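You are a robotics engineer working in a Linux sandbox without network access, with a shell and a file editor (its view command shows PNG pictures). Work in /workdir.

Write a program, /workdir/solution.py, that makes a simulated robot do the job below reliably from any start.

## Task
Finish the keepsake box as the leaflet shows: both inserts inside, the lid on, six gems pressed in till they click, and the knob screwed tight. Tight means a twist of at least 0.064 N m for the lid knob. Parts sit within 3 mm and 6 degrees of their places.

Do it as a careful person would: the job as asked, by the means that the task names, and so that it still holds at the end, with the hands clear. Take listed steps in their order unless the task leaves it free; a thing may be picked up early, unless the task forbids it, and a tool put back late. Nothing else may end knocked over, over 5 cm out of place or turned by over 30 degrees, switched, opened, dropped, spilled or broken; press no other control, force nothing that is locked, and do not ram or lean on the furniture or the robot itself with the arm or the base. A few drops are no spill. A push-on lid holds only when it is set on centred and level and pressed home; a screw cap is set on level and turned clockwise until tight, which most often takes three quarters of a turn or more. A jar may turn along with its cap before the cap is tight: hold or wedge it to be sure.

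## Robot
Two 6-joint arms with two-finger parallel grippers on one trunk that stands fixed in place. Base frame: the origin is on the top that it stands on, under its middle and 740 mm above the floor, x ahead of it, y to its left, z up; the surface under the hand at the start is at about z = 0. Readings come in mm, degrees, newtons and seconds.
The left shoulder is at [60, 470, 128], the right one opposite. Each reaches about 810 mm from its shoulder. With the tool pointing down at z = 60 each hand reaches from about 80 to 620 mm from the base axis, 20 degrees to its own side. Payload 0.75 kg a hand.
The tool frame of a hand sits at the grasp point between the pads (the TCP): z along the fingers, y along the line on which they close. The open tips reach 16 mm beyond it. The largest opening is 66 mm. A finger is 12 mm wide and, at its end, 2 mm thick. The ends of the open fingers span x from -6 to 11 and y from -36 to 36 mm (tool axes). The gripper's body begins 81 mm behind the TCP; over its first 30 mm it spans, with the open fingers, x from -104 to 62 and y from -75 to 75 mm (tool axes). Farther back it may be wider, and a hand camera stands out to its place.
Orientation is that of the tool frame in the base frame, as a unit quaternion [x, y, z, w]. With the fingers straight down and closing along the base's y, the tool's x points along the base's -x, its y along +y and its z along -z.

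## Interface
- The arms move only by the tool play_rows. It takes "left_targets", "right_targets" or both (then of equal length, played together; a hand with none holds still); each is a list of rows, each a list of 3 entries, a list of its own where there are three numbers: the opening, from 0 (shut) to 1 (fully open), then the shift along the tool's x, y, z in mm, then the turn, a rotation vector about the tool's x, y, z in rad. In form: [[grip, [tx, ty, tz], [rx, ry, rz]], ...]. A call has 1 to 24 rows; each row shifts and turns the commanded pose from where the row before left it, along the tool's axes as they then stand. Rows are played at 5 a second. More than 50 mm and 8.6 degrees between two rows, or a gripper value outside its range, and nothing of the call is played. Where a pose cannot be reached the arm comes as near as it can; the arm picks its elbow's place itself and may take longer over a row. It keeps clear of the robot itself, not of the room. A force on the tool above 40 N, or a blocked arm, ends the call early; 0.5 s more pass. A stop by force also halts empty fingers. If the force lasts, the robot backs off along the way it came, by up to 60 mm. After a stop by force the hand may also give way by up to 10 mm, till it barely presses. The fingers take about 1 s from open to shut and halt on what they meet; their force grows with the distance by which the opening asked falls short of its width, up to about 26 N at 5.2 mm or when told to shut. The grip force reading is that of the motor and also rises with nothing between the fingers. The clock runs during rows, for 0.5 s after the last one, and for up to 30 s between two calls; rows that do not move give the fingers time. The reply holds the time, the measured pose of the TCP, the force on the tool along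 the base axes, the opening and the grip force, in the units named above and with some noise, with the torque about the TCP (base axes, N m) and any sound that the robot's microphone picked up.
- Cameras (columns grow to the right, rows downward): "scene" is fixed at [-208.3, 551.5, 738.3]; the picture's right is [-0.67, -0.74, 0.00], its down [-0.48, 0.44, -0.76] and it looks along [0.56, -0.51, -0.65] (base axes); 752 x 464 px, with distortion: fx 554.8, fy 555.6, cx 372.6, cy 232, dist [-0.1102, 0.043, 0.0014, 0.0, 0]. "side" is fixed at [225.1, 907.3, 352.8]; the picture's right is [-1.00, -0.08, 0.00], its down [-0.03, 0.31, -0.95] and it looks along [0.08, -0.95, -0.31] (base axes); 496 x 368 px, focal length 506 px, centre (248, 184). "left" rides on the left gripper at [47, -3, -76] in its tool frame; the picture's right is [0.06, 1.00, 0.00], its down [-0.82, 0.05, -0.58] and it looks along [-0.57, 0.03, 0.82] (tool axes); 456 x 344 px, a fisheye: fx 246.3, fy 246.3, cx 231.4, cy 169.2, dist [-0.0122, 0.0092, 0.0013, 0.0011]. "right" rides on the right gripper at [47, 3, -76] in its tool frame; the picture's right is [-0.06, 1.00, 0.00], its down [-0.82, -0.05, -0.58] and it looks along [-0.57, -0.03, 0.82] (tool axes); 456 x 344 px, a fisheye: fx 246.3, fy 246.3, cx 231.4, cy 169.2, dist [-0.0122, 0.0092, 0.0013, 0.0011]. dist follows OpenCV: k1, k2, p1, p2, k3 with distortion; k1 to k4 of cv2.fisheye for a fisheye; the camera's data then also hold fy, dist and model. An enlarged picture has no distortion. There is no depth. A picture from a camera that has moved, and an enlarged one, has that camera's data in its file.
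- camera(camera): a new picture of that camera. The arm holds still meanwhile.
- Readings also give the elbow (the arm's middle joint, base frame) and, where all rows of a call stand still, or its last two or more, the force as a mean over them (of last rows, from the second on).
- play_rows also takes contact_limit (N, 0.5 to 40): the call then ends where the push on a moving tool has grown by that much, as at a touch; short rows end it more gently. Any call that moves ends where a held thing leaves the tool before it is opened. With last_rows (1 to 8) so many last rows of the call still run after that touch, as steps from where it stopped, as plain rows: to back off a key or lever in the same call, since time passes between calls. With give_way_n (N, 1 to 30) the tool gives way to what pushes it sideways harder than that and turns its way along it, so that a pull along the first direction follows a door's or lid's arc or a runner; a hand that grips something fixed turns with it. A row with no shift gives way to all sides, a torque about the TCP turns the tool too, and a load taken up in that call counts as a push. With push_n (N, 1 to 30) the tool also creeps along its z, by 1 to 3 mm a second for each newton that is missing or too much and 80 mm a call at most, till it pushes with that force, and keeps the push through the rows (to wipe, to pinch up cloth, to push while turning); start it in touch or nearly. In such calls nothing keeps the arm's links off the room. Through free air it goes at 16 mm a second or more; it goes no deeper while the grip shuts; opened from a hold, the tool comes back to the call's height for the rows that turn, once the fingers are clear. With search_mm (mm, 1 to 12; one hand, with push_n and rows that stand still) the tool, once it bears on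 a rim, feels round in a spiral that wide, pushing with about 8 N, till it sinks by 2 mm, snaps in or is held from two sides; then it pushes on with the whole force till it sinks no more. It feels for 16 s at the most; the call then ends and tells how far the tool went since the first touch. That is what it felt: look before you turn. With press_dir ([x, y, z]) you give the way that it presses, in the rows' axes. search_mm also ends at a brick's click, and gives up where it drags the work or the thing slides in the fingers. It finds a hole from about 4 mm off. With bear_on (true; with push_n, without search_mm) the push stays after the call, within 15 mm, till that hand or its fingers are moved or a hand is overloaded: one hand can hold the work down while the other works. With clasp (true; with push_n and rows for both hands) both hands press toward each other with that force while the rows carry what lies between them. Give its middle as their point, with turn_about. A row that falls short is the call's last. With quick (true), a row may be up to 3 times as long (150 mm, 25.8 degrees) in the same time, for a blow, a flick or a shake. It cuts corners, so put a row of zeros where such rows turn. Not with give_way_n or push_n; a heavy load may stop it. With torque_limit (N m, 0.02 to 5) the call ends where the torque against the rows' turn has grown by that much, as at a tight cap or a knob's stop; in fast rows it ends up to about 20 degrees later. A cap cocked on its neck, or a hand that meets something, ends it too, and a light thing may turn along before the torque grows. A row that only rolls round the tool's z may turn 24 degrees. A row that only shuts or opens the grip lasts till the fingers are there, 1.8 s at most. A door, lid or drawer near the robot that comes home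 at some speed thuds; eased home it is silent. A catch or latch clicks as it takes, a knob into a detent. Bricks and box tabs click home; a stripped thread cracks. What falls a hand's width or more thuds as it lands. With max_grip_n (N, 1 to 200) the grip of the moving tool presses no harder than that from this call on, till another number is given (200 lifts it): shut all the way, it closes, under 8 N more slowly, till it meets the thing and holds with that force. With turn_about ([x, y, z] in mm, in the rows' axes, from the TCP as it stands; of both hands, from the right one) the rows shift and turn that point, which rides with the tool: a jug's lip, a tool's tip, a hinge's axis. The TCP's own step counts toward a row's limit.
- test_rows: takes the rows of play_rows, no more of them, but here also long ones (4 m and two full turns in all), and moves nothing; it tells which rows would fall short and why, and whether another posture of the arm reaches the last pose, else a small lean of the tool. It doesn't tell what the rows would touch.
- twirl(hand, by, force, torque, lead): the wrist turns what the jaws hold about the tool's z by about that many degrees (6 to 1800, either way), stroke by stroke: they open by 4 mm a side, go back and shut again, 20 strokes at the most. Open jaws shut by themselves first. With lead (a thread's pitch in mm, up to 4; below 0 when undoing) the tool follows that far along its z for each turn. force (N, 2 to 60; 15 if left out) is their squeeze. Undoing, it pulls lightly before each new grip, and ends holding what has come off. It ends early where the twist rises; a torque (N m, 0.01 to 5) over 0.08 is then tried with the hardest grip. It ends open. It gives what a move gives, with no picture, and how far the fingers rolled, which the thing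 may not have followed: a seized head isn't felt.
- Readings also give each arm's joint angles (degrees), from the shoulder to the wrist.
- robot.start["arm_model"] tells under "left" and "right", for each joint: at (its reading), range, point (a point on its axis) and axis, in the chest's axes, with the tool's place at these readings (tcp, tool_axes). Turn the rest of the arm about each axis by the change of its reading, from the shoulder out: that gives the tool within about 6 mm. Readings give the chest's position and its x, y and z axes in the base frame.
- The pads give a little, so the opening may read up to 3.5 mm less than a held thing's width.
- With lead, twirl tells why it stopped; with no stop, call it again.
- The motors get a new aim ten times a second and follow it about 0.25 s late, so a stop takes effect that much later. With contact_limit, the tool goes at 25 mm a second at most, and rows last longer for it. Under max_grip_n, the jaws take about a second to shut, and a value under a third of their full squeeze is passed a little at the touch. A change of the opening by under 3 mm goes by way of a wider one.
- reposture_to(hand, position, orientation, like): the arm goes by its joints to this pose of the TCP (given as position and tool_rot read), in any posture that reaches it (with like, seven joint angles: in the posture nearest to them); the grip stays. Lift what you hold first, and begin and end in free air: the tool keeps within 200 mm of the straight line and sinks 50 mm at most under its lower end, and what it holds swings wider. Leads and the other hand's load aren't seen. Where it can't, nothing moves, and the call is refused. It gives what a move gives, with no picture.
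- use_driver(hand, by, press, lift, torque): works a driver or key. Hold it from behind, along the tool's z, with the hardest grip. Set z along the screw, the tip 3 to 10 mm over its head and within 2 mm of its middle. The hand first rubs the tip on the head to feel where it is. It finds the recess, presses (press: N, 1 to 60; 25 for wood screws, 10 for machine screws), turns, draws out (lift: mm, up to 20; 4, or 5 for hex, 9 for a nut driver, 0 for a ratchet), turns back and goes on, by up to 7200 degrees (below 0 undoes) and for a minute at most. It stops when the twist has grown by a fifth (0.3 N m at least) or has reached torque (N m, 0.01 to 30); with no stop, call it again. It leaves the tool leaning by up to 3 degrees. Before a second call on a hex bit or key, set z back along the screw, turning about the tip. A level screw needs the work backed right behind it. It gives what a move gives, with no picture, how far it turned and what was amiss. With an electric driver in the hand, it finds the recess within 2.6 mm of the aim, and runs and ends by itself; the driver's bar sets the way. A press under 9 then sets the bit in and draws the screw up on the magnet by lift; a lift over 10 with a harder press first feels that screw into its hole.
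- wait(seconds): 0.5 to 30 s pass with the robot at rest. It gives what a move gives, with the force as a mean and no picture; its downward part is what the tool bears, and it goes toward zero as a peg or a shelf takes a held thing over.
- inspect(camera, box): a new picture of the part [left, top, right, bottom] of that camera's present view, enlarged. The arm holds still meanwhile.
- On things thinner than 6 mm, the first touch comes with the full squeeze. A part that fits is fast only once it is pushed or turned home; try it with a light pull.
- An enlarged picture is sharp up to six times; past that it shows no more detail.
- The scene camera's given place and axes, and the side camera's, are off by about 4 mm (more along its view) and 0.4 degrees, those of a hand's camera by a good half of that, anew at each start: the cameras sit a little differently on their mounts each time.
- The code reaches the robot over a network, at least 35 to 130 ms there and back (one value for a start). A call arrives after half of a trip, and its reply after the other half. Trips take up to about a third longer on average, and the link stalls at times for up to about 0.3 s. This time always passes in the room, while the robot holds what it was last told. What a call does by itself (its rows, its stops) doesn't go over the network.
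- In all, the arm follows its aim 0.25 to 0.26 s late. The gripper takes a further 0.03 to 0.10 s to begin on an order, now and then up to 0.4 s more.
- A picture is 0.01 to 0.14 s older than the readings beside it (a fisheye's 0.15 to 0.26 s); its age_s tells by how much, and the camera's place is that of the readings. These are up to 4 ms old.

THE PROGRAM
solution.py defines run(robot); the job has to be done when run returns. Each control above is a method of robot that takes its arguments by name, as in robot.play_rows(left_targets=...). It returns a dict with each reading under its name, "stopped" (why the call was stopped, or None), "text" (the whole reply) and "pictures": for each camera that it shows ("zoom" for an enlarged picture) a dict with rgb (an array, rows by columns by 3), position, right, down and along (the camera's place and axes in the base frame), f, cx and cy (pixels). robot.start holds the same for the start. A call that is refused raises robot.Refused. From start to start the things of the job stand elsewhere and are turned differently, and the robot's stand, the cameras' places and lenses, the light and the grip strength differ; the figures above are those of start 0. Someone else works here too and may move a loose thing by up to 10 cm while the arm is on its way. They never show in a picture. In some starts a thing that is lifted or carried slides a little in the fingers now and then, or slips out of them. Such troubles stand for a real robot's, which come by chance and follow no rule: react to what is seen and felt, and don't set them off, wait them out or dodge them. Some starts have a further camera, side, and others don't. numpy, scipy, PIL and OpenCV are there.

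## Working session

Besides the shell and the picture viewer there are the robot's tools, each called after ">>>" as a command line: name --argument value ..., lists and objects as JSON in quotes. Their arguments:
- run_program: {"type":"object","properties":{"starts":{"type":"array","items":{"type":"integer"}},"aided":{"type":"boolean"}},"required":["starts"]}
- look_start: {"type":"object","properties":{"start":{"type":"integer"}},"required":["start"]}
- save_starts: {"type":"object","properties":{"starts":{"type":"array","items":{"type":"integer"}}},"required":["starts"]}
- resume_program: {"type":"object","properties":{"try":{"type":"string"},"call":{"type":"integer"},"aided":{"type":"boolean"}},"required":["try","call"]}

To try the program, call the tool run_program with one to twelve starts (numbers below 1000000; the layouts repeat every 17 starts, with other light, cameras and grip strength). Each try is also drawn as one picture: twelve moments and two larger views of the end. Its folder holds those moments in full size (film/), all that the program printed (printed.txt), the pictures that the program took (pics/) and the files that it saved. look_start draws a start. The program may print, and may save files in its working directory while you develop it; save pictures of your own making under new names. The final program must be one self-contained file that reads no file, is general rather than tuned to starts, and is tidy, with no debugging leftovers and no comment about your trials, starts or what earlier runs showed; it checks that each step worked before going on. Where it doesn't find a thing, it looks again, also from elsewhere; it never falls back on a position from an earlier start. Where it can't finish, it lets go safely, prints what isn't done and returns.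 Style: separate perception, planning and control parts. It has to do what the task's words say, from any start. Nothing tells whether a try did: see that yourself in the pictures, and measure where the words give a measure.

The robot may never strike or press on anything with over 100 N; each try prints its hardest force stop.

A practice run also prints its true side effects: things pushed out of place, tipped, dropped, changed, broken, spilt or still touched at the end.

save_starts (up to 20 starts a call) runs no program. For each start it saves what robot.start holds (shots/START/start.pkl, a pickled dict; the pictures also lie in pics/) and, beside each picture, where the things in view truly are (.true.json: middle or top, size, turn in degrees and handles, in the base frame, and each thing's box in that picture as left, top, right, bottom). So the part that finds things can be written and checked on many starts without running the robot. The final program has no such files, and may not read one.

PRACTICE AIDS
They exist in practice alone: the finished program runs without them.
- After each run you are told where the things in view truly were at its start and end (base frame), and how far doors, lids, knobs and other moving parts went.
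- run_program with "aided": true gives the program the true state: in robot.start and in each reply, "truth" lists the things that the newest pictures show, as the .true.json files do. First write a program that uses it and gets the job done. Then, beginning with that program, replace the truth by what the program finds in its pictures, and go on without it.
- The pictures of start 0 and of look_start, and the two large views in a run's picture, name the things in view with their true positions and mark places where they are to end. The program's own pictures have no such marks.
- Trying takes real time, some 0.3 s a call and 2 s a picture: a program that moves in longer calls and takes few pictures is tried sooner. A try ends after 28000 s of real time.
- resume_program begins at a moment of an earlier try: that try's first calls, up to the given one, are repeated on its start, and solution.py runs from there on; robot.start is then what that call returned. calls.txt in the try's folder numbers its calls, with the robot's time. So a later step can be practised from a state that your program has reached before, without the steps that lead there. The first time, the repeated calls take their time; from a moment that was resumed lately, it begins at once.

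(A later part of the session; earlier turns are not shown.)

```bash
cd /workdir && cat src/a_geom.py src/b_kin.py src/d_view.py
```

```text
from functools import cached_property
from itertools import islice

import cv2
import numpy as np
from scipy import ndimage
from scipy.spatial import ConvexHull
from scipy.spatial.transform import Rotation

# ======================================================================================
# Geometry: poses are 4x4 matrices, lengths are mm, angles are degrees unless said so
# ======================================================================================

UP = np.array([0.0, 0.0, 1.0])


def pose(rotation=np.eye(3), position=(0, 0, 0)):
    matrix = np.eye(4)
    matrix[:3, :3], matrix[:3, 3] = rotation, position
    return matrix


def shift(x, y, z):
    return pose(position=(x, y, z))


def turn(axis, degrees):
    i, j = {"x": (1, 2), "y": (2, 0), "z": (0, 1)}[axis]
    c, s = np.cos(np.radians(degrees)), np.sin(np.radians(degrees))
    matrix = np.eye(4)
    matrix[i, i], matrix[i, j], matrix[j, i], matrix[j, j] = c, -s, s, c
    return matrix


def inverse(matrix):
    return pose(matrix[:3, :3].T, -matrix[:3, :3].T @ matrix[:3, 3])


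def apply(matrix, points):
    return np.asarray(points, float) @ matrix[:3, :3].T + matrix[:3, 3]


def unit(vectors):
    return vectors / np.maximum(np.linalg.norm(vectors, axis=-1, keepdims=True), 1e-9)


def nudged(matrix, step):
    """The pose shifted by step[:3] and turned about its own origin by step[3:] (rad, outer axes)."""
    return pose(cv2.Rodrigues(np.array(step[3:], float))[0] @ matrix[:3, :3], matrix[:3, 3] + step[:3])


def difference(to, start):
    """The step with which nudged() takes start to the other pose."""
    spin = Rotation.from_matrix(to[:3, :3] @ start[:3, :3].T).as_rotvec()
    return np.r_[to[:3, 3] - start[:3, 3], spin]


def yaw_of(matrix):
    return np.degrees(np.arctan2(matrix[1, 0] - matrix[0, 1], matrix[0, 0] + matrix[1, 1]))


def tilt_of(matrix):
    return np.degrees(np.arccos(np.clip(matrix[2, 2], -1, 1)))


def wrapped(degrees, period=360.0):
    return (degrees + period / 2) % period - period / 2


class Kinematics:
    """One arm: waist, shoulder, elbow, forearm roll, wrist pitch and wrist roll, and its hand camera.

    Joint angles are those that the motors read; offsets tells by how much the true ones differ.
    """

    READINGS = [0, 1, 3, 4, 5, 6]

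    def __init__(self, start, side):
        model = start["arm_model"][side]
        points = np.array(model["point"]) + np.array(start["chest position"])
        mirror = -1.0 if side == "left" else 1.0
        self.signs = np.array([mirror, 1, 1, mirror, 1, mirror])
        limits = np.array(model["range"])[self.READINGS] * self.signs[:, None]
        self.low, self.high = limits.min(axis=1), limits.max(axis=1)
        self.shoulder = points[1]
        upper, heading = points[3] - points[1], np.radians(mirror * model["at"][0])
        outward = upper[0] * np.cos(heading) + upper[1] * np.sin(heading)
        self.crook = np.degrees(np.arctan2(outward, upper[2])) - model["at"][1]
        self.upper, self.fore = np.linalg.norm(upper), np.linalg.norm(points[5] - points[3])
        self.hand = np.linalg.norm(np.array(model["tcp"]) - np.array(model["point"][5]))
        self.offsets = np.zeros(6)
        axes = [(-0.06 * mirror, 0.9982, 0), (-0.8166, -0.0492 * mirror, -0.5751), (-0.574, -0.0343 * mirror, 0.8181)]
        self.mount = pose(Rotation.from_matrix(np.transpose(axes)).as_matrix(), (47, 2.8 * mirror, -75.6))

    def from_readings(self, angles):
        return np.array(angles)[self.READINGS] * self.signs

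    def frames(self, q):
        """The frames at the waist, shoulder, elbow, forearm, wrist and TCP."""
        q = q + self.offsets
        waist = shift(*self.shoulder) @ turn("z", q[0])
        shoulder = waist @ turn("y", q[1] + self.crook - 90)
        elbow = shoulder @ shift(self.upper, 0, 0) @ turn("y", q[2] - self.crook)
        forearm = elbow @ shift(self.fore, 0, 0) @ turn("x", q[3])
        wrist = forearm @ turn("y", q[4])
        tool = wrist @ shift(self.hand, 0, 0) @ turn("y", 90) @ turn("z", q[5])
        return waist, shoulder, elbow, forearm, wrist, tool

    def tool(self, q):
        return self.frames(q)[-1]

    def jacobian(self, q, point):
        """Motion (mm, rad) of a point that rides with the tool, for one degree of each joint."""
        frames = self.frames(q)
        axes = np.array([frame[:3, k] for frame, k in zip(frames, (2, 1, 1, 0, 1, 2))])
        arms = point - np.array([frame[:3, 3] for frame in frames])
        return np.radians(np.hstack([np.cross(axes, arms), axes])).T

    def wrist(self, tool):
        """The way from the shoulder to the wrist."""
        return tool[:3, 3] - self.hand * tool[:3, 2] - self.shoulder

    def solve(self, tool, near=None):
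        """Joint angles for a tool pose (elbow up), or None if it is out of reach."""
        wrist = self.wrist(tool)
        span = np.linalg.norm(wrist)
        bend = (span ** 2 - self.upper ** 2 - self.fore ** 2) / (2 * self.upper * self.fore)
        if abs(bend) >= 1:
            return None
        bend = np.arccos(bend)
        rise = np.arcsin(wrist[2] / span) + np.arctan2(self.fore * np.sin(bend), self.upper + self.fore * np.cos(bend))
        q = np.zeros(6)
        q[:3] = np.degrees([np.arctan2(wrist[1], wrist[0]), np.pi / 2 - rise, bend]) + [0, -self.crook, self.crook]
        forearm = turn("z", q[0]) @ turn("y", q[1] + q[2] - 90)
        local = forearm[:3, :3].T @ tool[:3, :3] @ turn("y", -90)[:3, :3]
        q[3:] = np.degrees([np.arctan2(local[1, 0], -local[2, 0]), np.arccos(np.clip(local[0, 0], -1, 1)),
                            np.arctan2(local[0, 1], local[0, 2])])
        q -= self.offsets
        if near is not None:
            q[5] = near[5] + wrapped(q[5] - near[5])
        return q

    def room(self, q):
        """Degrees left to the nearest joint limit."""
        return min((q - self.low).min(), (self.high - q).min())

    def line(self, start, end, pace=30.0):
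        """Joint angles from start to end along which the TCP goes straight, beginning and ending gently."""
        begin, finish = self.tool(start)[:3, 3], self.tool(end)[:3, 3]
        swing = np.abs(end - start)
        count = int(max(np.linalg.norm(finish - begin) / pace, (swing[0] + swing[3:].sum()) / 7)) + 1
        speeds = np.r_[0.3, 0.7, np.ones(count - 1), 0.7, 0.3]
        path = []
        for share in np.cumsum(speeds) / speeds.sum():
            between = start + share * (end - start)
            q = self.solve(pose(self.tool(between)[:3, :3], begin + share * (finish - begin)), near=between)
            path.append(between if q is None else q)
        return path


# ======================================================================================
# Perception: cameras, and fitting a part's outline to the edges in pictures
# ======================================================================================

class View:
    """A picture together with its lens and the best known pose of its camera."""

    def __init__(self, picture, camera=None):
        self.rgb = picture["rgb"].astype(np.float32)
        self.size = np.array(self.rgb.shape[1::-1])
        self.camera = given_camera(picture) if camera is None else camera
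        self.focal = np.array([picture["f"], picture.get("fy", picture["f"])])
        self.centre = np.array([picture["cx"], picture["cy"]]) - 0.5
        self.lens, self.dist = picture.get("model"), np.array(picture.get("dist", [0.0] * 5), float)
        self.screens = []

    @property
    def eye(self):
        return self.camera[:3, 3]

    def pixels(self, points):
        local = apply(inverse(self.camera), np.atleast_2d(points))
        k = self.dist
        if self.lens == "fisheye":
            radius = np.maximum(np.hypot(local[:, 0], local[:, 1]), 1e-9)
            angle = np.arctan2(radius, local[:, 2])
            flat = local[:, :2] * (angle * np.polyval([k[3], k[2], k[1], k[0], 1], angle ** 2) / radius)[:, None]
        else:
            flat = local[:, :2] / np.maximum(local[:, 2:], 1e-3)
            if self.lens:
                x, y = flat.T
                r2 = np.minimum(x * x + y * y, 3.0)
                flat = flat * np.polyval([k[4], k[1], k[0], 1], r2)[:, None] + np.c_[
                    2 * k[2] * x * y + k[3] * (r2 + 2 * x * x), k[2] * (r2 + 2 * y * y) + 2 * k[3] * x * y]
        return flat * self.focal + self.centre

    def rays(self, pixels):
        flat = ((np.atleast_2d(pixels) - self.centre) / self.focal).reshape(-1, 1, 2)
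        if self.lens == "fisheye":
            flat = cv2.fisheye.undistortPoints(flat, np.eye(3), self.dist[:4])
        elif self.lens:
            flat = cv2.undistortPoints(flat, np.eye(3), self.dist)
        return unit(np.c_[flat.reshape(-1, 2), np.ones(len(flat))]) @ self.camera[:3, :3].T

    def slid(self, place, height):
        """The pose moved along the line of sight to a height."""
        sight = place[:3, 3] - self.eye
        return shift(*(sight * (height - place[2, 3]) / sight[2])) @ place

    def scale(self, point):
        """Pixels per mm at a point."""
        return self.focal[0] / np.linalg.norm(point - self.eye)

    def shows(self, pixels, margin=0):
        return ((pixels >= margin) & (pixels <= self.size - 1 - margin)).all(axis=-1)

    def sees(self, points, screens=()):
        """Which points lie in the picture and behind none of the screens, given as (solid, pose)."""
        seen = self.shows(self.pixels(points), 3)
        for solid, place in [*self.screens, *screens]:
            back = inverse(place)
            seen &= ~solid.crossed(apply(back, self.eye), apply(back, points), grow=0.6)
        return seen

    def colours(self, pixels):
        pixels = pixels.astype(np.float32)
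        return cv2.remap(self.rgb, pixels[..., 0], pixels[..., 1], cv2.INTER_LINEAR, borderMode=cv2.BORDER_REPLICATE)


def given_camera(picture):
    axes = np.column_stack([picture["right"], picture["down"], picture["along"]])
    return pose(Rotation.from_matrix(axes).as_matrix(), picture["position"])


class Solid:
    """A convex piece of a part or of the hand."""

    def __init__(self, vertices):
        hull = ConvexHull(vertices)
        self.vertices = np.asarray(vertices, float)[hull.vertices]
        self.planes = np.unique(hull.equations.round(5), axis=0)
        self.middle = self.vertices.mean(axis=0)

    def outline(self, eye, spacing):
        """Points on the silhouette seen from the eye, with its direction (clockwise in a picture)."""
        along = unit(self.middle - eye)
        right = unit(np.cross(along, np.eye(3)[np.argmin(np.abs(along))]))
        local = (self.vertices - eye) @ np.c_[right, np.cross(along, right), along]
        flat = local[:, :2] / np.maximum(local[:, 2:], 1.0) * np.linalg.norm(self.middle - eye)
        order = cv2.convexHull(flat.astype(np.float32), returnPoints=False).ravel()
        return along_polygon(self.vertices[order], flat[order], spacing)

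    def crossed(self, eye, points, grow=0.0, beyond=False):
        """Whether the sight line to each point (or on past it) passes through this solid."""
        room = -(self.planes[:, :3] @ eye + self.planes[:, 3] - grow)
        rate = (points - eye) @ self.planes[:, :3].T
        meets = room / np.where(np.abs(rate) < 1e-9, 1e-9, rate)
        enter = np.where(rate < 0, meets, 0).max(axis=1)
        leave = np.where(rate >= 0, meets, np.inf).min(axis=1)
        return enter < (leave if beyond else np.minimum(leave, 1.0))


def along_polygon(corners, flat, spacing):
    sides = np.roll(corners, -1, axis=0) - corners
    lengths = np.maximum(np.linalg.norm(np.roll(flat, -1, axis=0) - flat, axis=1), 1e-9)
    ends = np.cumsum(lengths)
    count = max(int(ends[-1] / spacing), 12)
    marks = (np.arange(count) + 0.5) * ends[-1] / count
    side = np.searchsorted(ends, marks)
    share = 1 - (ends[side] - marks) / lengths[side]
    return corners[side] + sides[side] * share[:, None], unit(sides[side])


def block(x, y, z):
    """A cuboid from its ranges along the three axes."""
    return Solid(np.array([(a, b, c) for a in x for b in y for c in z], float))


def tint(rgb, weights):
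    """How strongly colours lean the way of the weights; it hardly changes with the light."""
    return np.log(rgb + 12.0) @ np.asarray(weights, np.float32)


class Edges:
    """The visible outline of a shape in some views, with the colours on a line across each of its points.

    slope: pixels by which each point moves outward with the pose; clarity: how clearly the shape's
    tint falls off at each offset from -reach to reach.
    """

    def __init__(self, views, shape, place, search, screens=()):
        self.reach = int(np.clip(search * max(view.scale(place[:3, 3]) for view in views), 3, 70))
        steps = np.arange(-self.reach - 4, self.reach + 5, dtype=float)
        slopes, colours, levels = [np.zeros((0, 6))], [np.zeros((0, len(steps), 3))], [np.zeros((0, len(steps)))]
        for view in views:
            spacing = max(3.0 / view.scale(place[:3, 3]), shape.spacing)
            for points, directions, weights in shape.contours(apply(inverse(place), view.eye), spacing):
                points, directions = apply(place, points), directions @ place[:3, :3].T
                seen = view.sees(points, screens)
                if not seen.any():
                    continue
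                points, pixels = points[seen], view.pixels(points[seen])
                motion = np.stack([view.pixels(points + 0.01 * axis) - pixels for axis in np.eye(3)], axis=2) / 0.01
                along = unit(np.einsum("nij,nj->ni", motion, directions[seen]))
                normals = along[:, ::-1] * [1, -1]
                slope = np.einsum("ni,nij->nj", normals, motion)
                lines = pixels[:, None] + steps[None, :, None] * normals[:, None]
                slopes.append(np.hstack([slope, np.cross(points - place[:3, 3], slope)]))
                colours.append(sum(view.colours(lines + k * along[:, None]) for k in (-1, 0, 1)) / 3)
                levels.append(tint(colours[-1], weights))
        self.slope, self.colours = np.concatenate(slopes), np.concatenate(colours)
        level = np.concatenate(levels)
        level = (level[:, :-2] + level[:, 1:-1] + level[:, 2:]) / 3
        self.fall = level[:, 1:-5] - level[:, 5:-1]
        self.clarity = np.clip((self.fall - 0.04) / 0.10, 0, 1)

    def offsets(self):
        """For each point, the offset of the best edge near it, and that edge's clarity."""
        steps, rows = np.arange(-self.reach, self.reach + 1), np.arange(len(self.slope))
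        best = np.argmax(self.fall * np.exp(-0.5 * (steps / (1.2 * self.reach)) ** 2), axis=1)
        window = self.colours[rows[:, None], best[:, None] + np.arange(1, 8)]
        contrast = window[:, :1] - window[:, -1:]
        share = ((window - window[:, -1:]) * contrast).sum(-1) / ((contrast ** 2).sum(-1) + 1.0)
        return steps[best] - 3.5 + np.clip(share, 0, 1).sum(axis=1), self.clarity[rows, best]

    def best_step(self, stiffness):
        """Tries a grid of pose changes, along the three ways in which the outline may move most."""
        root = np.linalg.cholesky(np.linalg.inv(stiffness))
        _, gains, ways = np.linalg.svd(self.slope @ root / np.sqrt(len(self.slope) / 2), full_matrices=False)
        cell = max(self.reach / 10, 1.0)
        counts = np.minimum(2.5 * gains[:3], self.reach) // cell
        grid = np.stack(np.meshgrid(*[np.arange(-n, n + 1) * cell / (g + 1e-9) for n, g in zip(counts, gains)]), -1)
        grid = grid.reshape(-1, 3)
        steps = grid @ ways[:3] @ root.T
        strength = ndimage.maximum_filter1d(np.sqrt(np.clip(self.fall - 0.03, 0, 0.4)), 2 * int(cell / 2) + 1, axis=1)
        strength = np.pad(strength, ((0, 0), (1, 1)))
        rows = np.arange(0, len(self.slope), 1 + len(self.slope) // 400)
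        places = np.clip(np.rint(self.slope[rows] @ steps.T) + self.reach + 1, 0, 2 * self.reach + 2).astype(int)
        score = strength[rows[:, None], places].mean(axis=0) * (1 - 0.015 * (grid ** 2).sum(axis=1))
        return steps[np.argmax(score)]


def edge_weights(errors, clarity, tolerance):
    """Inverse variances of edge offsets; those far beyond the tolerance count for next to nothing."""
    return clarity / (1 + (errors / tolerance) ** 2) ** 2 / (3 * tolerance ** 2)


class Fit:
    """A pose, with the share of the visible outline that lies on edges there, and how well these fix the pose.

    weakest is that share for the level direction in which it is least, so a long thing's ends count too.
    """

    def __init__(self, place, slope=np.zeros((0, 6)), agreement=np.zeros(0), information=np.zeros((6, 6))):
        self.place, self.count, self.information = place, len(slope), information
        self.support = agreement.sum() / max(self.count, 1)
        angles = np.radians(np.arange(0, 180, 10))
        facing = (unit(slope[:, :2]) @ [np.cos(angles), np.sin(angles)]) ** 4
        self.weakest = (agreement @ facing / (facing.sum(axis=0) + 1.5)).min()


def stiffness_of(spread, axes=np.eye(3)):
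    """The inverse covariance of a pose that is known to so many mm and degrees, along and about the axes."""
    both = np.kron(np.eye(2), axes[:3, :3])
    return both @ np.diag(1 / np.r_[spread[:3], np.radians(spread[3:])] ** 2) @ both.T


def fit_outline(views, shape, guess, spread, screens=(), axes=np.eye(3)):
    """Moves a shape, within about the spread of the guess, till its outline lies on the edges in the views."""
    stiffness, search = stiffness_of(spread, axes), 2.5 * max(spread[:3])
    edges = Edges(views, shape, guess, search, screens)
    if len(edges.slope) < 12:
        return Fit(guess)
    place, settled = nudged(guess, edges.best_step(stiffness)), 0
    search = min(search / 3, 2 + search / 8)
    while settled < 3:
        edges = Edges(views, shape, place, search, screens)
        offset, clarity = edges.offsets()
        step, drift = np.zeros(6), difference(guess, place)
        for width in (0.6, 0.4, 0.3, 0.2):
            weight = edge_weights(offset - edges.slope @ step, clarity, max(width * edges.reach, 0.9))
            information = (edges.slope * weight[:, None]).T @ edges.slope
            step = np.linalg.solve(information + stiffness, edges.slope.T @ (weight * offset) + stiffness @ drift)
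        place = nudged(place, step)
        settled += edges.reach <= 3
        search *= 0.65
    return Fit(place, edges.slope, clarity * np.exp(-0.5 * ((offset - edges.slope @ step) / 1.3) ** 2), information)


def best_fit(views, shape, guess, shifts, spread, screens=(), axes=np.eye(3)):
    """The best of the fits that begin at these shifts from the guess; the nearer ones are preferred."""
    fits = [fit_outline(views, shape, shift(*offset) @ guess, spread, screens, axes) for offset in shifts]
    return fits[np.argmax([fit.support + fit.weakest for fit in fits] - 0.012 * np.linalg.norm(shifts, axis=1))]


def fit_long(views, shape, guess, spread, screens=(), axes=np.eye(3)):
    """The fit of a long thing. Only its ends fix it lengthwise, so it begins at several places along that way."""
    shifts = np.outer(np.linspace(-3.5, 3.5, 5) * spread[0], guess[:3, 0])
    return best_fit(views, shape, guess, shifts, spread, screens, axes)
```

```bash
cd /workdir && cat src/e_parts.py src/f_calib.py src/g_find.py
```

```text
# ======================================================================================
# Perception: the parts. Each has its origin in the middle of its foot, x along its length
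# ======================================================================================

BROWN, DARK, CREAM, MAUVE = (0.7, -0.1, -0.6), (-0.1, -0.2, -0.3), (-0.5, 0.9, 0.2), (0.0, -0.8, 0.8)
GOLD, PINK, TEAL, PURPLE = (0.4, 0.3, -0.7), (0.7, -1.0, 0.3), (-0.7, 0.4, 0.3), (0.1, -0.9, 0.7)


class Shape:
    """A part as a union of convex solids of one colour. tops: its outlines from above with their heights, in layers."""

    def __init__(self, solids, colour, spacing=0.0):
        self.solids, self.colour, self.spacing = solids, colour, spacing
        self.vertices = np.vstack([solid.vertices for solid in solids])
        self.tops = [(solid.vertices[:, :2], solid.vertices[:, 2].max()) for solid in solids]

    def contours(self, eye, spacing):
        points, directions = [], []
        for solid in self.solids:
            rim, along = solid.outline(eye, spacing)
            free = np.ones(len(rim), bool)
            for other in self.solids:
                if other is not solid:
                    free &= ~other.crossed(eye, rim, grow=-0.05, beyond=True)
            points.append(rim[free])
            directions.append(along[free])
        return [(np.vstack(points), np.vstack(directions), self.colour)]


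def flat_outline(corners, height, spacing):
    """Points round a level polygon (corners anticlockwise from above), clockwise in a picture."""
    corners = np.asarray(corners, float)[::-1]
    return along_polygon(np.c_[corners, np.full(len(corners), height)], corners, spacing)


def rectangle(x, y):
    return [(x[0], y[0]), (x[1], y[0]), (x[1], y[1]), (x[0], y[1])]


class Tray(Shape):
    """A cuboid that is open on top, where its inside looks darker than its rim."""

    def __init__(self, size, wall, colour, dividers):
        x, y = size[0] / 2, size[1] / 2
        super().__init__([block((-x, x), (-y, y), (0, size[2]))], colour, 2.0)
        self.mouth, self.height = rectangle((wall - x, x - wall), (wall - y, y - wall)), size[2]
        self.walls = [block(*ranges, (0, size[2])) for side in (-1, 1) for ranges in (
            ((side * (x - wall), side * x), (-y, y)), ((-x, x), (side * (y - wall), side * y)))]
        self.tops += [(self.mouth, wall)] + [(rectangle(span, (wall - y, y - wall)), top) for span, top in dividers]

    def contours(self, eye, spacing):
        return super().contours(eye, spacing) + [(*flat_outline(self.mouth, self.height, spacing), DARK)]


def ellipse(x, y, count=32):
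    angles = np.arange(count) * 2 * np.pi / count
    return np.c_[x * np.cos(angles), y * np.sin(angles)]


def octagon(half, cut):
    near = half - cut
    return np.array([(half, -near), (half, near), (near, half), (-near, half),
                     (-half, near), (-half, -near), (-near, -half), (near, -half)])


def stack(*levels):
    """The convex solid round level outlines, each given with its height."""
    return Solid(np.vstack([np.c_[corners, np.full(len(corners), z)] for corners, z in levels]))


def inside(corners, points):
    sides = np.roll(corners, -1, axis=0) - corners
    reach = points[:, None] - corners
    return (sides[:, 0] * reach[..., 1] - sides[:, 1] * reach[..., 0] >= 0).all(axis=1)


class Bezel(Shape):
    """A gold ring on the lid with a chamfered mouth; grown(d) is its outline, d mm outside the bore."""

    def __init__(self, grown, at, foot, height, wall, chamfer):
        top = foot + height
        super().__init__([stack((grown(wall) + at, foot), (grown(wall) + at, top))], GOLD)
        self.bore = [(grown(0) + at, foot), (grown(0) + at, top - chamfer), (grown(chamfer) + at, top)]
        self.tops += [(grown(chamfer / 2) + at, foot)]

    def contours(self, eye, spacing):
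        points, directions = [], []
        for corners, z in self.bore:
            rim, along = flat_outline(corners, z, spacing)
            seen = np.ones(len(rim), bool)
            for other, level in self.bore:
                if level != z:
                    seen &= inside(other, (eye + (rim - eye) * (level - eye[2]) / (z - eye[2]))[:, :2])
            points.append(rim[seen])
            directions.append(along[seen])
        return super().contours(eye, spacing) + [(np.vstack(points), np.vstack(directions), -np.array(GOLD))]


class Group:
    """Shapes that belong together; each may hide the outline of the others."""

    def __init__(self, base, fittings, spacing):
        self.base, self.fittings, self.spacing = base, fittings, spacing
        self.solids = [solid for shape in [base] + fittings for solid in shape.solids]
        self.vertices = np.vstack([solid.vertices for solid in self.solids])
        self.tops = [top for shape in [base] + fittings for top in shape.tops]

    def contours(self, eye, spacing):
        result = []
        for shape in [self.base] + self.fittings:
            for points, directions, colour in shape.contours(eye, max(spacing, shape.spacing)):
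                free = np.ones(len(points), bool)
                for other in self.fittings:
                    if other is not shape:
                        free &= ~other.solids[0].crossed(eye, points, grow=0.5, beyond=True)
                result.append((points[free], directions[free], colour))
        return result


def dome(x, y):
    """A gem with an upright elliptic wall and a rounded crown."""
    crown = [(ellipse(x * np.cos(t), y * np.cos(t)), 8.8 + 4.1 * np.sin(t)) for t in np.radians([0, 20, 40, 60, 80])]
    return stack((ellipse(x - 0.5, y - 0.5), 0), (ellipse(x, y), 0.5), *crown)


class SquareGem(Shape):
    """Seen along its axis, its walls mirror what is round them, and the end that faces the eye stands out."""

    def __init__(self, colour):
        foot, shoulder, table = (octagon(7.8, 1.9), 0), (octagon(7.8, 1.9), 8.8), (octagon(4.9, 1.4), 13)
        super().__init__([stack(foot, shoulder, table)], colour)
        self.ends = stack(foot, (foot[0], 0.1)), stack(shoulder, table)

    def contours(self, eye, spacing):
        end = [(*self.ends[int(eye[2] > 0)].outline(eye, spacing), self.colour)]
        return super().contours(eye, spacing) + end * int(abs(unit(eye)[2]) > 0.75)


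def lid_shape():
    top, foot, bevel = LID_TOP, LID_PLUG, 0.5
    full, small = rectangle((-105, 105), (-29, 29)), rectangle((bevel - 105, 105 - bevel), (bevel - 29, 29 - bevel))
    slab = Shape([stack((small, foot), (full, foot + bevel), (full, top - bevel), (small, top))], CREAM, 2.5)
    bores = {"oval": lambda d: ellipse(8.55 + d, 14.1 + d), "square": lambda d: octagon(8.37 + d, 2.35 + 0.586 * d),
             "round": lambda d: ellipse(8 + d, 8 + d)}
    return Group(slab, [Bezel(bore, np.array([end * BEZEL_AT[cut], 0]), top, BEZEL_HEIGHT, 1.8, 1.2)
                        for cut, bore in bores.items() for end in (-1, 1)], 1.0)


def ring_insert_shape():
    levels = [(0, 0, 0), (0, 0, 10), (0.85, 1, 20), (4.4, 4.4, 24)]
    return Shape([stack(*[(rectangle((x - 48, 48 - x), (y - 23, 23 - y)), z) for x, y, z in levels])], PINK, 1.5)


def knob_shape():
    def lathed(*profile):
        return stack(*[(ellipse(r, r), z) for r, z in profile])
    return Shape([lathed((7.7, 0), (6.2, 11.6)), lathed((6.8, 11.6), (11.6, 18), (11.6, 25), (8.8, 29))], GOLD)


def finger(*levels):
    """The finger on the +y side of a shut hand, from its half widths, and y, at heights above its tip."""
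    return Solid(apply(TIPS, [(x * side, y, -back) for side in (-1, 1) for x, y, back in levels]))


class Fingertips(Shape):
    """The ends of both fingers at an opening, in the tool frame."""

    def __init__(self, width):
        end = finger((5.2, 0, 0), (5.2, 1.3, 0), (15.2, 3, 30), (12.8, 11.4, 30)).vertices + [0, width / 2, 0]
        super().__init__([Solid(end * [1, side, 1]) for side in (-1, 1)], DARK)

    def contours(self, eye, spacing):
        return [(points[points[:, 2] > -5], along[points[:, 2] > -5], colour)
                for points, along, colour in super().contours(eye, spacing)]


TIPS = shift(3, 0, 16)
FINGER = finger((5.2, 0, 0), (5.2, 1.6, 0), (15.2, 1.5, 30), (13.2, 11.4, 30), (29, 4, 72), (25, 27, 72))
LID_PLUG, LID_TOP, BEZEL_HEIGHT = 6.0, 14.7, 3.75
BEZEL_AT = {"oval": 36.2, "square": 62.3, "round": 87.4}
BOARD = Shape([block((-355, 355), (-145, 145), (-0.1, 0))], MAUVE, 6.0)
BOARD_TOP, BOARD_HALF = 8.0, np.array([360.0, 150.0])
BOARD_SLAB = block((-360, 360), (-150, 150), (-BOARD_TOP, 0))
BOX = Tray((210, 58, 40), 5.0, BROWN, [((-2, 2), 30)])
LID = lid_shape()
RING_INSERT = ring_insert_shape()
EARRING_INSERT = Tray((96, 46, 22), 2.8, TEAL, [((-17, -15), 20), ((15, 17), 20)])
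OVAL = Shape([dome(13.5, 8)], PINK)
SQUARE = SquareGem(TEAL)
ROUND = Shape([dome(7.3, 7.3)], PURPLE)
KNOB = knob_shape()
LEAFLET = Shape([stack((rectangle((-210, 210), (0, 195)), 0), (rectangle((-210, 210), (190, 195)), 265))], CREAM)


def fingers(tool, width):
    return [(FINGER, tool @ TIPS @ turn("z", angle) @ shift(0, width / 2, 0) @ inverse(TIPS)) for angle in (0, 180)]


class Kind:
    """A sort of thing. period: the turn that leaves it alike.

    It is held at the height pinch above its foot, with the fingertips reaching so far beyond that.
    A fit of its outline with less support than least is taken for something else.
    """

    def __init__(self, name, shape, hue, period, pinch=0.0, beyond=0.0):
        self.name, self.shape, self.hue, self.period, self.pinch, self.beyond = name, shape, hue, period, pinch, beyond
        underside = shape.vertices[shape.vertices[:, 2] < shape.vertices[:, 2].min() + 0.01]
        self.hull = Solid(np.vstack([shape.vertices, underside * [1, 1, 0]]))
        self.low, self.high = self.hull.vertices.min(axis=0), self.hull.vertices.max(axis=0)
        self.size, self.middle = self.high - self.low, (self.low + self.high) / 2
        self.small = bool(self.size[0] < 40)
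        self.least = 0.22 if self.small else 0.52 if name == "lid" else 0.4

    def rim(self, place):
        """Points all round the thing, low down."""
        corners = np.array(rectangle((self.low[0], self.high[0]), (self.low[1], self.high[1])))
        return apply(place, along_polygon(np.c_[corners, np.full(4, 5.0)], corners, 6.0)[0])

    @cached_property
    def skin(self):
        """Points on the thing's surface, taken from its middle: of a large one, on its underside and low on its sides."""
        if self.small:
            ways = unit(np.random.default_rng(0).normal(size=(300, 3)))
            rates = np.maximum(ways @ self.hull.planes[:, :3].T, 1e-9)
            lengths = (-(self.hull.planes @ np.r_[self.middle, 1]) / rates).min(axis=1)
            return np.vstack([ways * lengths[:, None], self.hull.vertices - self.middle])
        layers = [(5.5, 0), (2.5, LID_PLUG), (0, LID_PLUG)] if self.name == "lid" else [(0, 0), (0, 7), (0, 14)]
        grids = [np.meshgrid(*[np.linspace(-half, half, int(half / 1.6)) for half in self.high[:2] - inset], z)
                 for inset, z in layers]
        return np.vstack([np.stack(grid, -1).reshape(-1, 3) for grid in grids]) - self.middle

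    def turns(self):
        return [turn("z", angle) for angle in range(0, 360, self.period)]

    def laid(self, attitude, spot):
        """The pose in this attitude with the middle over a spot, and the lowest point as high as that spot."""
        lowest = apply(attitude, self.hull.vertices)[:, 2].min()
        return shift(*(spot - np.r_[apply(attitude, self.middle)[:2], lowest])) @ attitude


class Thing:
    def __init__(self, kind, place):
        self.kind, self.shape, self.place = kind, kind.shape, place

    @property
    def points(self):
        return apply(self.place, self.kind.hull.vertices)

    @property
    def middle(self):
        return apply(self.place, self.kind.middle)

    @property
    def screen(self):
        return self.kind.hull, self.place


KINDS = {kind.name: kind for kind in [
    Kind("board", BOARD, "board", 180), Kind("leaflet", LEAFLET, "cream", 360),
    Kind("box", BOX, "box and inserts", 180), Kind("lid", LID, "cream", 180, LID_PLUG + 3.0),
    Kind("ring insert", RING_INSERT, "pink", 180, 14.0), Kind("earring insert", EARRING_INSERT, "teal", 180, 15.0),
    Kind("oval gem", OVAL, "pink", 180, 5.0), Kind("square gem", SQUARE, "teal", 90, 5.0),
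    Kind("round gem", ROUND, "purple", 15, 5.0), Kind("knob", KNOB, "gold", 15, 21.5, 6.5),
    Kind("spare yellow gem", OVAL, "yellow", 180), Kind("spare red gem", SQUARE, "red", 90)]}


# ======================================================================================
# Perception: where the hands and their cameras truly are
# ======================================================================================

OFFSET_SPREAD = np.array([0.8, 0.8, 1.0, 1.5, 2.5, 3.0])
JOINT_PLAY = np.array([0.1, 0.1, 0.1, 0.15, 0.15, 0.2])


class HandView(View):
    """A picture of a hand camera, posed by the joint readings and the present calibration."""

    def __init__(self, picture, model, q, width):
        super().__init__(picture)
        self.picture, self.model, self.q, self.width = picture, model, q, width
        self.refresh()

    def refresh(self):
        self.tool = self.model.tool(self.q)
        self.camera = self.tool @ self.model.mount
        self.screens = fingers(self.tool, self.width)


def calibrate_mount(model, views):
    """Finds where the camera sits on the hand from the open fingertips in its pictures."""
    tips = Fingertips(np.mean([view.width for view in views]))
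    fit = fit_outline([View(view.picture, model.mount) for view in views], tips, np.eye(4), [3, 3, 3, 0.1, 0.1, 0.1])
    if fit.support > 0.5:
        model.mount = inverse(fit.place) @ model.mount
    for view in views:
        view.refresh()


def calibrate_joints(views, landmarks, millimetres, degrees):
    """Refines the joint offsets, and the level landmarks' x, y and turn, so that all views agree on them.

    The views may be off by about so many millimetres and degrees beforehand.
    """
    models = list(dict.fromkeys(view.model for view in views))
    first = 6 * len(models)
    stiffness = np.diag(1 / np.r_[np.tile(OFFSET_SPREAD, len(models)), np.tile([50, 50, 0.2], len(landmarks))] ** 2)
    sightings = []
    for view in views:
        for k, landmark in enumerate(landmarks):
            spread = [millimetres, millimetres, millimetres / 2, degrees, degrees, degrees]
            fit = fit_outline([view], landmark.shape, landmark.place, spread)
            if fit.support > 0.5 and fit.count > 40:
                jacobian = view.model.jacobian(view.q, landmark.place[:3, 3])
                effect = np.zeros((6, len(stiffness)))
                effect[:, 6 * models.index(view.model) + np.arange(6)] = -jacobian
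                effect[[0, 1, 5], first + 3 * k + np.arange(3)] = 1
                play = (jacobian * JOINT_PLAY ** 2) @ jacobian.T
                weight = np.linalg.solve(np.eye(6) + fit.information @ play / 3, fit.information / 3)
                sightings.append((effect, weight, difference(fit.place, landmark.place)))
    drift = -np.r_[np.ravel([model.offsets for model in models]), np.zeros(3 * len(landmarks))]
    step = np.zeros(len(stiffness))
    for patience in (1e6, 200, 50, 25, 25):
        information, pull = stiffness.copy(), stiffness @ drift
        for effect, weight, seen in sightings:
            error = seen - effect @ step
            trusted = effect.T @ weight / (1 + error @ weight @ error / patience)
            information += trusted @ effect
            pull += trusted @ seen
        step = np.linalg.solve(information, pull)
    for model, change in zip(models, step[:first].reshape(-1, 6)):
        model.offsets = model.offsets + change
    for landmark, (x, y, angle) in zip(landmarks, step[first:].reshape(-1, 3)):
        landmark.place = nudged(landmark.place, np.array([x, y, 0, 0, 0, angle]))
    for view in views:
        view.refresh()


# ======================================================================================
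# Perception: searching the table for things by their colour and footprint
# ======================================================================================

# Colours as log(red / green), log(blue / green) and log brightness, less those of the board
PALETTE = {"board": (0, 0, 0), "wood": (0.01, -0.22, -0.05), "cream": (-0.08, -0.04, 0.3), "brown": (0.16, -0.15, -1.0),
           "grey": (-0.14, 0.1, -1.1), "pink": (0.42, 0.26, 0), "purple": (0.3, 0.66, -0.3), "teal": (-0.75, 0.06, -0.6),
           "gold": (0.1, -0.62, -0.15), "yellow": (0.02, -1.0, 0), "red": (0.92, 0.13, -0.57)}
BOARD_COLOUR = np.array([0.14, -0.1, 4.96])
COLOUR_SPREAD = np.array([0.08, 0.08, 0.35])


def hue_shares(view, board):
    """For each pixel, how much it looks like each colour of the palette. The board sets the white balance."""
    level = np.log(view.rgb + 12.0)
    colours = np.dstack([level[..., 0] - level[..., 1], level[..., 2] - level[..., 1], level.mean(axis=2)])
    reference = BOARD_COLOUR
    if board is not None:
        spots = apply(board.place, np.mgrid[-340:341:20, -130:131:20, 0:1].reshape(3, -1).T)
        columns, rows = view.pixels(spots[view.sees(spots)]).astype(int).T
        if len(rows) > 60:
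            reference = np.clip(np.median(colours[rows, columns], axis=0), *(reference + [[-1.5], [1.5]] * COLOUR_SPREAD))
    colours = ((colours - reference) / COLOUR_SPREAD).astype(np.float32)
    centres = (np.array(list(PALETTE.values())) / COLOUR_SPREAD).astype(np.float32)
    fits = colours @ centres.T - (centres ** 2).sum(axis=1) / 2
    shares = np.exp(fits - fits.max(axis=2, keepdims=True))
    shares = dict(zip(PALETTE, np.moveaxis(shares / shares.sum(axis=2, keepdims=True), 2, 0).copy()))
    shares["clutter"] = 1 - shares["board"] - shares["wood"] - shares["cream"]
    shares["box and inserts"] = shares["brown"] + shares["pink"] + shares["teal"]
    return shares


def coloured(view, kind, place):
    """How much of its own colour a view shows where a part's body would be."""
    body = apply(place, kind.middle + kind.size * np.mgrid[-3:4, -3:4, 1:2].reshape(3, -1).T / 12)
    columns, rows = view.pixels(body[view.sees(body)]).astype(int).T
    return hue_shares(view, None)[kind.hue][rows, columns].sum() / max(len(rows), 1)


def unscreened(view, screens):
    """A picture that is 1 where none of the screens shows, and 0 where one does."""
    columns, rows = np.meshgrid(*[np.arange(0, size, 4) + 1.5 for size in view.size])
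    ends = view.eye + view.rays(np.c_[columns.ravel(), rows.ravel()])
    free = np.ones(len(ends), np.float32)
    for (solid, place), grow in [(screen, 1.5) for screen in view.screens] + [(screen, 5.0) for screen in screens]:
        back = inverse(place)
        free[solid.crossed(apply(back, view.eye), apply(back, ends), grow, beyond=True)] = 0
    return cv2.resize(free.reshape(columns.shape), tuple(view.size.tolist()))


class Chart:
    """The table as from straight above, put together from several views."""

    CELL = 2.0
    CORNER = np.array([0.0, -640.0])
    CELLS = (352, 640)

    def __init__(self, views, board=None):
        self.views = views
        self.shares = [hue_shares(view, board) for view in views]
        self.ignore([])

    def ignore(self, screens):
        self.masks = [unscreened(view, screens) for view in self.views]

    def likeness(self, hue, height):
        """How much each cell of a level plane looks like the colour; near and steep views count most."""
        coarse = np.array(self.CELLS) // 4
        spots = self.CORNER + self.CELL * (np.indices(coarse).reshape(2, -1).T * 4 + 1.5)
        spots = np.c_[spots, np.full(len(spots), height)]
        total, weights = np.zeros(self.CELLS, np.float32), np.full(self.CELLS, 1e-3, np.float32)
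        for view, shares, mask in zip(self.views, self.shares, self.masks):
            nearness = (300 * (view.eye[2] - height) / ((spots - view.eye) ** 2).sum(axis=1)) ** 3
            layers = np.c_[view.pixels(spots), nearness].reshape(*coarse, 3).astype(np.float32)
            columns, rows, nearness = cv2.split(cv2.resize(layers, self.CELLS[::-1]))
            weight = nearness * cv2.remap(mask, columns, rows, cv2.INTER_LINEAR)
            total += weight * cv2.remap(shares[hue], columns, rows, cv2.INTER_LINEAR)
            weights += weight
        return total / weights

    def bands(self, kind, yaw):
        """Weights that average over a band just inside the footprint, and over one outside it."""
        band = min(kind.size[1] / 2, 24 if kind.size[1] > 100 else 12)
        count = int((np.hypot(*np.maximum(-kind.low, kind.high)[:2]) + band + 4) / self.CELL)
        spots = self.CELL * np.mgrid[-count:count + 1, -count:count + 1].reshape(2, -1).T @ turn("z", yaw)[:2, :2]
        if kind.small:
            depth = (1 - np.linalg.norm(spots / kind.high[:2], axis=1)) * kind.high[1]
        else:
            depth = np.minimum(spots - kind.low[:2], kind.high[:2] - spots).min(axis=1)
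        inner, outer = (depth > 0) & (depth < band), (depth < -3) & (depth > -3 - band)
        if kind.name == "leaflet":
            inner, outer = inner & (spots[:, 1] < 40), outer & (spots[:, 1] < 40)
        return [(cells / cells.sum()).reshape(2 * count + 1, -1).astype(np.float32) for cells in (inner, outer)]

    def search(self, kind, foot, count, yaws=None):
        """The places where such a thing, standing at this height, is most likely to be, as (score, place)."""
        height = foot + (0 if kind.name == "leaflet" else 0.75 * kind.high[2])
        likeness = self.likeness(kind.hue, height)
        layers = likeness, likeness + 0.4 * self.likeness("clutter", height)
        if yaws is None:
            yaws = np.arange(0, 180, 1500 / (kind.size[0] + 50)) if kind.period == 180 else [0]
        scores = np.array([np.subtract(*[cv2.filter2D(layer, -1, band, borderType=cv2.BORDER_REPLICATE)
                                         for layer, band in zip(layers, self.bands(kind, yaw))]) for yaw in yaws])
        best = scores.max(axis=0)
        peaks = np.argwhere((best == ndimage.maximum_filter(best, int(kind.size[1] / self.CELL) + 3)) & (best > 0.05))
        peaks = sorted(map(tuple, peaks), key=lambda peak: -best[peak])[:count]
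        return [(best[peak], shift(*(self.CORNER + self.CELL * np.array(peak)), foot)
                 @ turn("z", yaws[scores[:, peak[0], peak[1]].argmax()])) for peak in peaks]
```

```bash
cd /workdir && cat src/h_scene.py
```

```text
# ======================================================================================
# Perception: what is where, and how a loose part lies
# ======================================================================================

STOCK = {"lid": 1, "ring insert": 1, "earring insert": 1, "oval gem": 2, "square gem": 2, "round gem": 2, "knob": 1,
         "spare yellow gem": 1, "spare red gem": 1}
LID_SEAT = shift(0, 0, BOX.height - LID_PLUG)
ROBOT_BODY = [(stack((ellipse(radius, radius, 8), 0), (ellipse(radius, radius, 8), height)), shift(x, y, 0))
              for radius, height, x, y in ((115, 25, 60, 470), (70, 170, 60, 470), (115, 25, 60, -470),
                                           (70, 170, 60, -470), (55, 80, 0, 0), (40, 600, 0, 0))]
FAR_LOOK, NEAR_LOOK = [4, 4, 2, 0.5, 0.5, 1], [1.5, 1.5, 1.5, 0.5, 0.5, 0.5]
GROUND = block((-900, 900), (-900, 900), (-50, 0)), np.eye(4)


class Setback(Exception):
    """A step didn't work out; things are looked for anew and it is tried again."""


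def sighted(kind, views, guess, screens):
    """The best fit of a large thing that lies level, in the few views that show it best."""
    rim, middle = kind.rim(guess @ shift(0, 0, kind.high[2] - 5)), apply(guess, kind.middle)
    views = sorted(views, key=lambda view: -view.sees(rim, screens).mean() ** 2 * view.scale(middle))[:4]
    fits = [fit_outline([view], kind.shape, guess, [7, 7, 1, 0.2, 0.2, 3], screens) for view in views]
    return max(fits, key=lambda fit: fit.support + fit.weakest)


def tie(views, thing, spread, screens):
    """Puts a thing where the first view shows it and makes all cameras agree with that; tells whether all show it."""
    fits = [fit_long([view], thing.shape, thing.place, spread, screens) for view in views]
    note("tie", np.array([fit.support for fit in fits]), *[d6(fit.place, thing.place)[:3] for fit in fits])
    if min((fit.support for fit in fits), default=0) < thing.kind.least:
        return False
    thing.place = fits[0].place
    for view, fit in zip(views, fits):
        view.camera = thing.place @ inverse(fit.place) @ view.camera
    return True


class Relief:
    """The heights, round a spot, of all that a part may come to rest on: level things given as (tops, pose)."""

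    CELL = 0.5

    def __init__(self, things, spot, radius):
        self.corner, count = spot[:2] - radius, int(2 * radius / self.CELL)
        self.heights = np.zeros((count, count), np.float32)
        for tops, place in things:
            for corners, top in tops:
                cells = (apply(place, np.c_[corners, np.zeros(len(corners))])[:, :2] - self.corner) / self.CELL
                outline = cv2.convexHull(np.rint(8 * cells[:, ::-1]).astype(np.int32))
                cv2.fillConvexPoly(self.heights, outline, float(place[2, 3] + top), shift=3)

    def rest(self, kind, attitude, spot):
        """The pose, leaning out of the attitude as need be, in which a part's middle is lowest over a spot."""
        lean = np.zeros(2)
        for step in np.radians([9, 3, 1, 0.33]):
            leans = lean + step * np.mgrid[-3:4, -3:4].reshape(2, -1).T
            turns = Rotation.from_rotvec(np.c_[leans, np.zeros(len(leans))]).as_matrix() @ attitude[:3, :3]
            points = kind.skin @ turns.transpose(0, 2, 1)
            cells = np.rint((points[..., :2] + spot - self.corner) / self.CELL).astype(int)
            heights = (self.heights[cells[..., 0], cells[..., 1]] - points[..., 2]).max(axis=1)
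            best = np.argmin(heights + np.linalg.norm(leans, axis=1))
            lean = leans[best]
        return pose(turns[best], np.r_[spot, heights[best]]) @ shift(*-kind.middle)


class Scene:
    """The board, the leaflet, the work (the box, or its lid once that is on) and the loose things."""

    def __init__(self):
        self.board = self.leaflet = self.work = None
        self.fitted, self.loose, self.awkward = [], [], []

    @property
    def closed(self):
        return self.work is not None and self.work.kind.name == "lid"

    def work_screens(self):
        box = [(KINDS["box"].hull, self.work.place @ inverse(LID_SEAT))] if self.closed else []
        return [self.work.screen] + box + self.fitted_screens()

    def fitted_screens(self):
        return [(step.kind.hull, self.work.place @ step.seat) for step in self.fitted if step.kind.small]

    def screens(self, but=None):
        """All that a hand has to keep clear of."""
        if self.work is None:
            return ROBOT_BODY
        return ROBOT_BODY + [self.leaflet.screen] + self.work_screens() + [t.screen for t in self.loose if t is not but]

    def ground(self):
        return [GROUND, (BOARD_SLAB, self.board.place)]

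    def level_work(self):
        """Drops what earlier looks made of the work's height and tilt; it stands on the board."""
        foot = BOARD_TOP + self.closed * LID_SEAT[2, 3]
        self.work.place = shift(*self.work.place[:2, 3], foot) @ turn("z", yaw_of(self.work.place))

    def add(self, step):
        seat = self.work.place @ step.seat
        self.fitted.append(step)
        self.loose = [thing for thing in self.loose if np.linalg.norm((thing.place - seat)[:2, 3]) > 12]
        if step.kind.name == "lid":
            self.work = Thing(step.kind, seat)

    def rims(self):
        """What stands up from the work, and may hide some of a part that is in it or on it."""
        solids = [bezel.solids[0] for bezel in LID.fittings] if self.closed else BOX.walls
        return [(solid, self.work.place) for solid in solids] + self.fitted_screens()

    def over_work(self, place):
        return (np.abs(apply(inverse(self.work.place), place[:3, 3])[:2]) < self.work.kind.high[:2] + 3).all()

    def seated(self, step, views):
        """Whether the views show a part in its seat, rather than absent or caught on the rim."""
        work, kind = self.work, step.kind
        if kind.name == "lid":
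            return self.lid_seated(views)
        cover = [(kind.hull, work.place @ step.seat)] * kind.small + self.fitted_screens()
        if not tie(views, work, FAR_LOOK, cover):
            raise Setback(f"the {work.kind.name} isn't where it was")
        seat, rims = work.place @ step.seat, self.rims()
        caught = [place for place in self.lies(kind, pose(seat[:3, :3]), seat[:3, 3])
                  if place[2, 3] > seat[2, 3] + step.entry / 4 and tilt_of(place) < 30]
        fits = [fit_outline(views, kind.shape, place, [2, 2, 2, 2, 2, 1.5], rims) for place in [seat] + caught]
        note("seated", kind.name, np.array([fit.support for fit in fits]), fits[0].count, d6(fits[0].place, seat), np.array([coloured(view, kind, seat) for view in views]))
        present = max(coloured(view, kind, seat) for view in views) > 0.4
        return present and fits[0].support > max(0.5 if kind.small else 0.25, max(fit.support for fit in fits) - 0.17)

    def lid_seated(self, views):
        """Whether the views show the lid level, with the box right under it."""
        box = self.work
        lid = Thing(KINDS["lid"], box.place @ LID_SEAT)
        if not tie(views, lid, [4, 4, 3, 2, 2, 1], []):
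            return False
        box.place = lid.place @ inverse(LID_SEAT)
        fit = fit_long(views, BOX, box.place, [2, 2, 3, 0.5, 0.5, 0.5], [(LID.solids[0], lid.place)])
        note("seated lid", fit.support, fit.count, d6(fit.place, box.place), tilt_of(lid.place))
        return fit.support > 0.45 and np.linalg.norm((fit.place - box.place)[:3, 3]) < 2.3 and tilt_of(lid.place) < 4.5

    def take_in(self, views):
        """Finds everything in a survey's views. The first survey also calibrates the arms."""
        first = self.work is None
        if first:
            self.board = Thing(KINDS["board"], self.likeliest(Chart(views), "board", BOARD_TOP))
            for millimetres, degrees in ((20, 3), (10, 2)):
                calibrate_joints(views, [self.board], millimetres, degrees)
        chart = Chart(views, self.board)
        self.leaflet = Thing(KINDS["leaflet"], self.likeliest(chart, "leaflet", 0, np.arange(-126, -53, 2)))
        chart.ignore([self.leaflet.screen])
        self.find_work(chart)
        if first:
            for millimetres, degrees in ((6, 1.5), (3, 1)):
                calibrate_joints(views, [self.board, self.work], millimetres, degrees)
        self.find_loose(chart)

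    @staticmethod
    def likeliest(chart, name, foot, yaws=None):
        found = chart.search(KINDS[name], foot, 1, yaws)
        if not found or found[0][0] < 0.15:
            raise Setback(f"the {name} isn't in sight")
        return found[0][1]

    def find_work(self, chart):
        """Finds the box, or its lid; a box that a loose lid hides is taken to be under that."""
        top = BOARD_TOP + LID_SEAT[2, 3]
        kind, foot = (KINDS["lid"], top) if self.closed else (KINDS["box"], BOARD_TOP)
        guesses = [place for _, place in chart.search(kind, foot, 3)]
        if self.work:
            self.level_work()
            guesses.append(self.work.place)
            lids = [] if self.closed else chart.search(KINDS["lid"], top, 1)
            if any(score > 0.3 and self.over_work(place) for score, place in lids):
                return
        fit = max((sighted(kind, chart.views, guess, self.fitted_screens()) for guess in guesses),
                  key=lambda fit: fit.support + fit.weakest, default=Fit(None))
        if fit.support < 0.4:
            raise Setback(f"the {kind.name} isn't in sight")
        note("work", fit.support, fit.weakest, fit.place[:3, 3], yaw_of(fit.place))
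        before = -90 if self.work is None else yaw_of(self.work.place)
        yaw = before + wrapped(yaw_of(fit.place) - before, 180)
        self.work = Thing(kind, shift(*fit.place[:2, 3], foot) @ turn("z", yaw))

    def find_loose(self, chart):
        """Finds the large things and then the small ones: on the table and, if that is their turn, on the work."""
        self.loose = []
        for small in (False, True):
            wanted = {KINDS[name]: count - sum(step.kind.name == name for step in self.fitted)
                      for name, count in STOCK.items() if KINDS[name].small == small}
            others, found = [self.leaflet.screen] + [thing.screen for thing in self.loose], []
            levels = [(BOARD_TOP / 2, self.work_screens())]
            levels += [(self.work.place[2, 3] + (LID_TOP if small else 28), self.fitted_screens())] * (small == self.closed)
            for foot, screens in levels:
                chart.ignore(others + screens)
                found += [(score, Thing(kind, place)) for kind, count in wanted.items() if count
                          for score, place in chart.search(kind, foot, count + 2)
                          if score > 0.3 and self.over_work(place) == (foot > BOARD_TOP)]
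            for score, thing in sorted(found, key=lambda find: -find[0] / self.doubt(find[1])):
                if wanted[thing.kind] and all(np.linalg.norm((thing.middle - other.middle)[:2]) > 12 for other in self.loose):
                    wanted[thing.kind] -= 1
                    self.loose.append(thing)
                    note("found", thing.kind.name, float(score), thing.place[:3, 3].round())

    def doubt(self, thing):
        """A find counts for less far from the board, and where earlier ones came to nothing."""
        beyond = np.abs(apply(inverse(self.board.place), thing.middle)[:2]) - BOARD_HALF
        return 1 + (max(beyond.max(), 0) / 150) ** 2 + self.mishaps(thing) / 2

    def mishaps(self, thing):
        """How often a part could not be made out, or taken, about where this one lies."""
        return sum(kind is thing.kind and np.linalg.norm((spot - thing.middle)[:2]) < 20 for kind, spot in self.awkward)

    def lies(self, kind, attitude, spot):
        """The different poses in which a part in about this attitude can rest on a spot or a few mm from it."""
        work, poses = self.work, []
        things = [([(BOARD_SLAB.vertices[:, :2], 0)], self.board.place), (work.shape.tops, work.place)]
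        things += [(step.kind.shape.tops, work.place @ step.seat) for step in self.fitted if step.kind.small == self.closed]
        relief, levers = Relief(things, spot, np.linalg.norm(kind.size) / 2 + 8), [1, *[kind.size[0] / 2] * 3]
        for offset in [(0, 0), *ellipse(3, 3, 8)]:
            place = relief.rest(kind, attitude, spot[:2] + offset)
            if all(np.linalg.norm(difference(place, other)[2:] * levers) > 2 for other in poses):
                poses.append(place)
        return poses

    def guesses(self, part, top):
        """For each way up that a part may lie, the pose that best fits a view from above."""
        kind, chart, rims = part.kind, Chart([top]), self.rims()
        found = [place for score, place in chart.search(kind, part.place[2, 3], 3) if score > 0.25]
        rough = min(found, key=lambda place: np.linalg.norm(place[:2, 3] - part.middle[:2]), default=None)
        if rough is None or np.linalg.norm(rough[:2, 3] - part.middle[:2]) > 30:
            raise Setback(f"the {kind.name} isn't where it was")
        if not kind.small:
            rough = fit_long([top], kind.shape, rough, [7, 4, 5, 2, 2, 4], rims).place
        yaws = [yaw_of(rough)] if kind.period == 180 else range(0, kind.period, 30)
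        ways = [(0, yaws), (180, yaws), (90, [yaws[0], yaws[0] + 180] if kind.period == 180 else range(0, 360, 45))]
        fits, slack = [], 2.1 + kind.size[0] / 50
        for roll, yaws in ways if kind.small else ways[:1]:
            poses = [place for yaw in yaws for place in self.lies(kind, turn("z", yaw) @ turn("x", roll), rough[:3, 3])]
            tried = [fit_outline([top], kind.shape, place, [slack, slack, 2, *[leeway(place)] * 2, 12], rims)
                     for place in poses]
            best = np.argmax([fit.support for fit in tried])
            if kind.small:
                lower = (apply(tried[best].place, kind.middle) - apply(poses[best], kind.middle))[2]
                tried[best].place = top.slid(tried[best].place, tried[best].place[2, 3] - lower)
            fits.append(tried[best])
        return fits


def leeway(place):
    """Degrees by which a part's tilt is in doubt: few if it lies flat on a face."""
    return 0.7 if abs(wrapped(tilt_of(place), 180)) < 1 else 4.0


def depth_leeway(kind):
    """Millimetres by which a picture may change a part's height. A small part's outline doesn't tell its distance."""
    return 0.03 if kind.small else 1.8


def side_support(kind, fit, view, screens):
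    """How well a pose that was found from above also fits a view from the side."""
    doubt, shifts = leeway(fit.place), np.array([(0, 0), *ellipse(5, 5, 4)]) @ view.camera[:3, :2].T
    return best_fit([view], kind.shape, fit.place, shifts, [3, 3, 3, doubt, doubt, 3], screens).support
```

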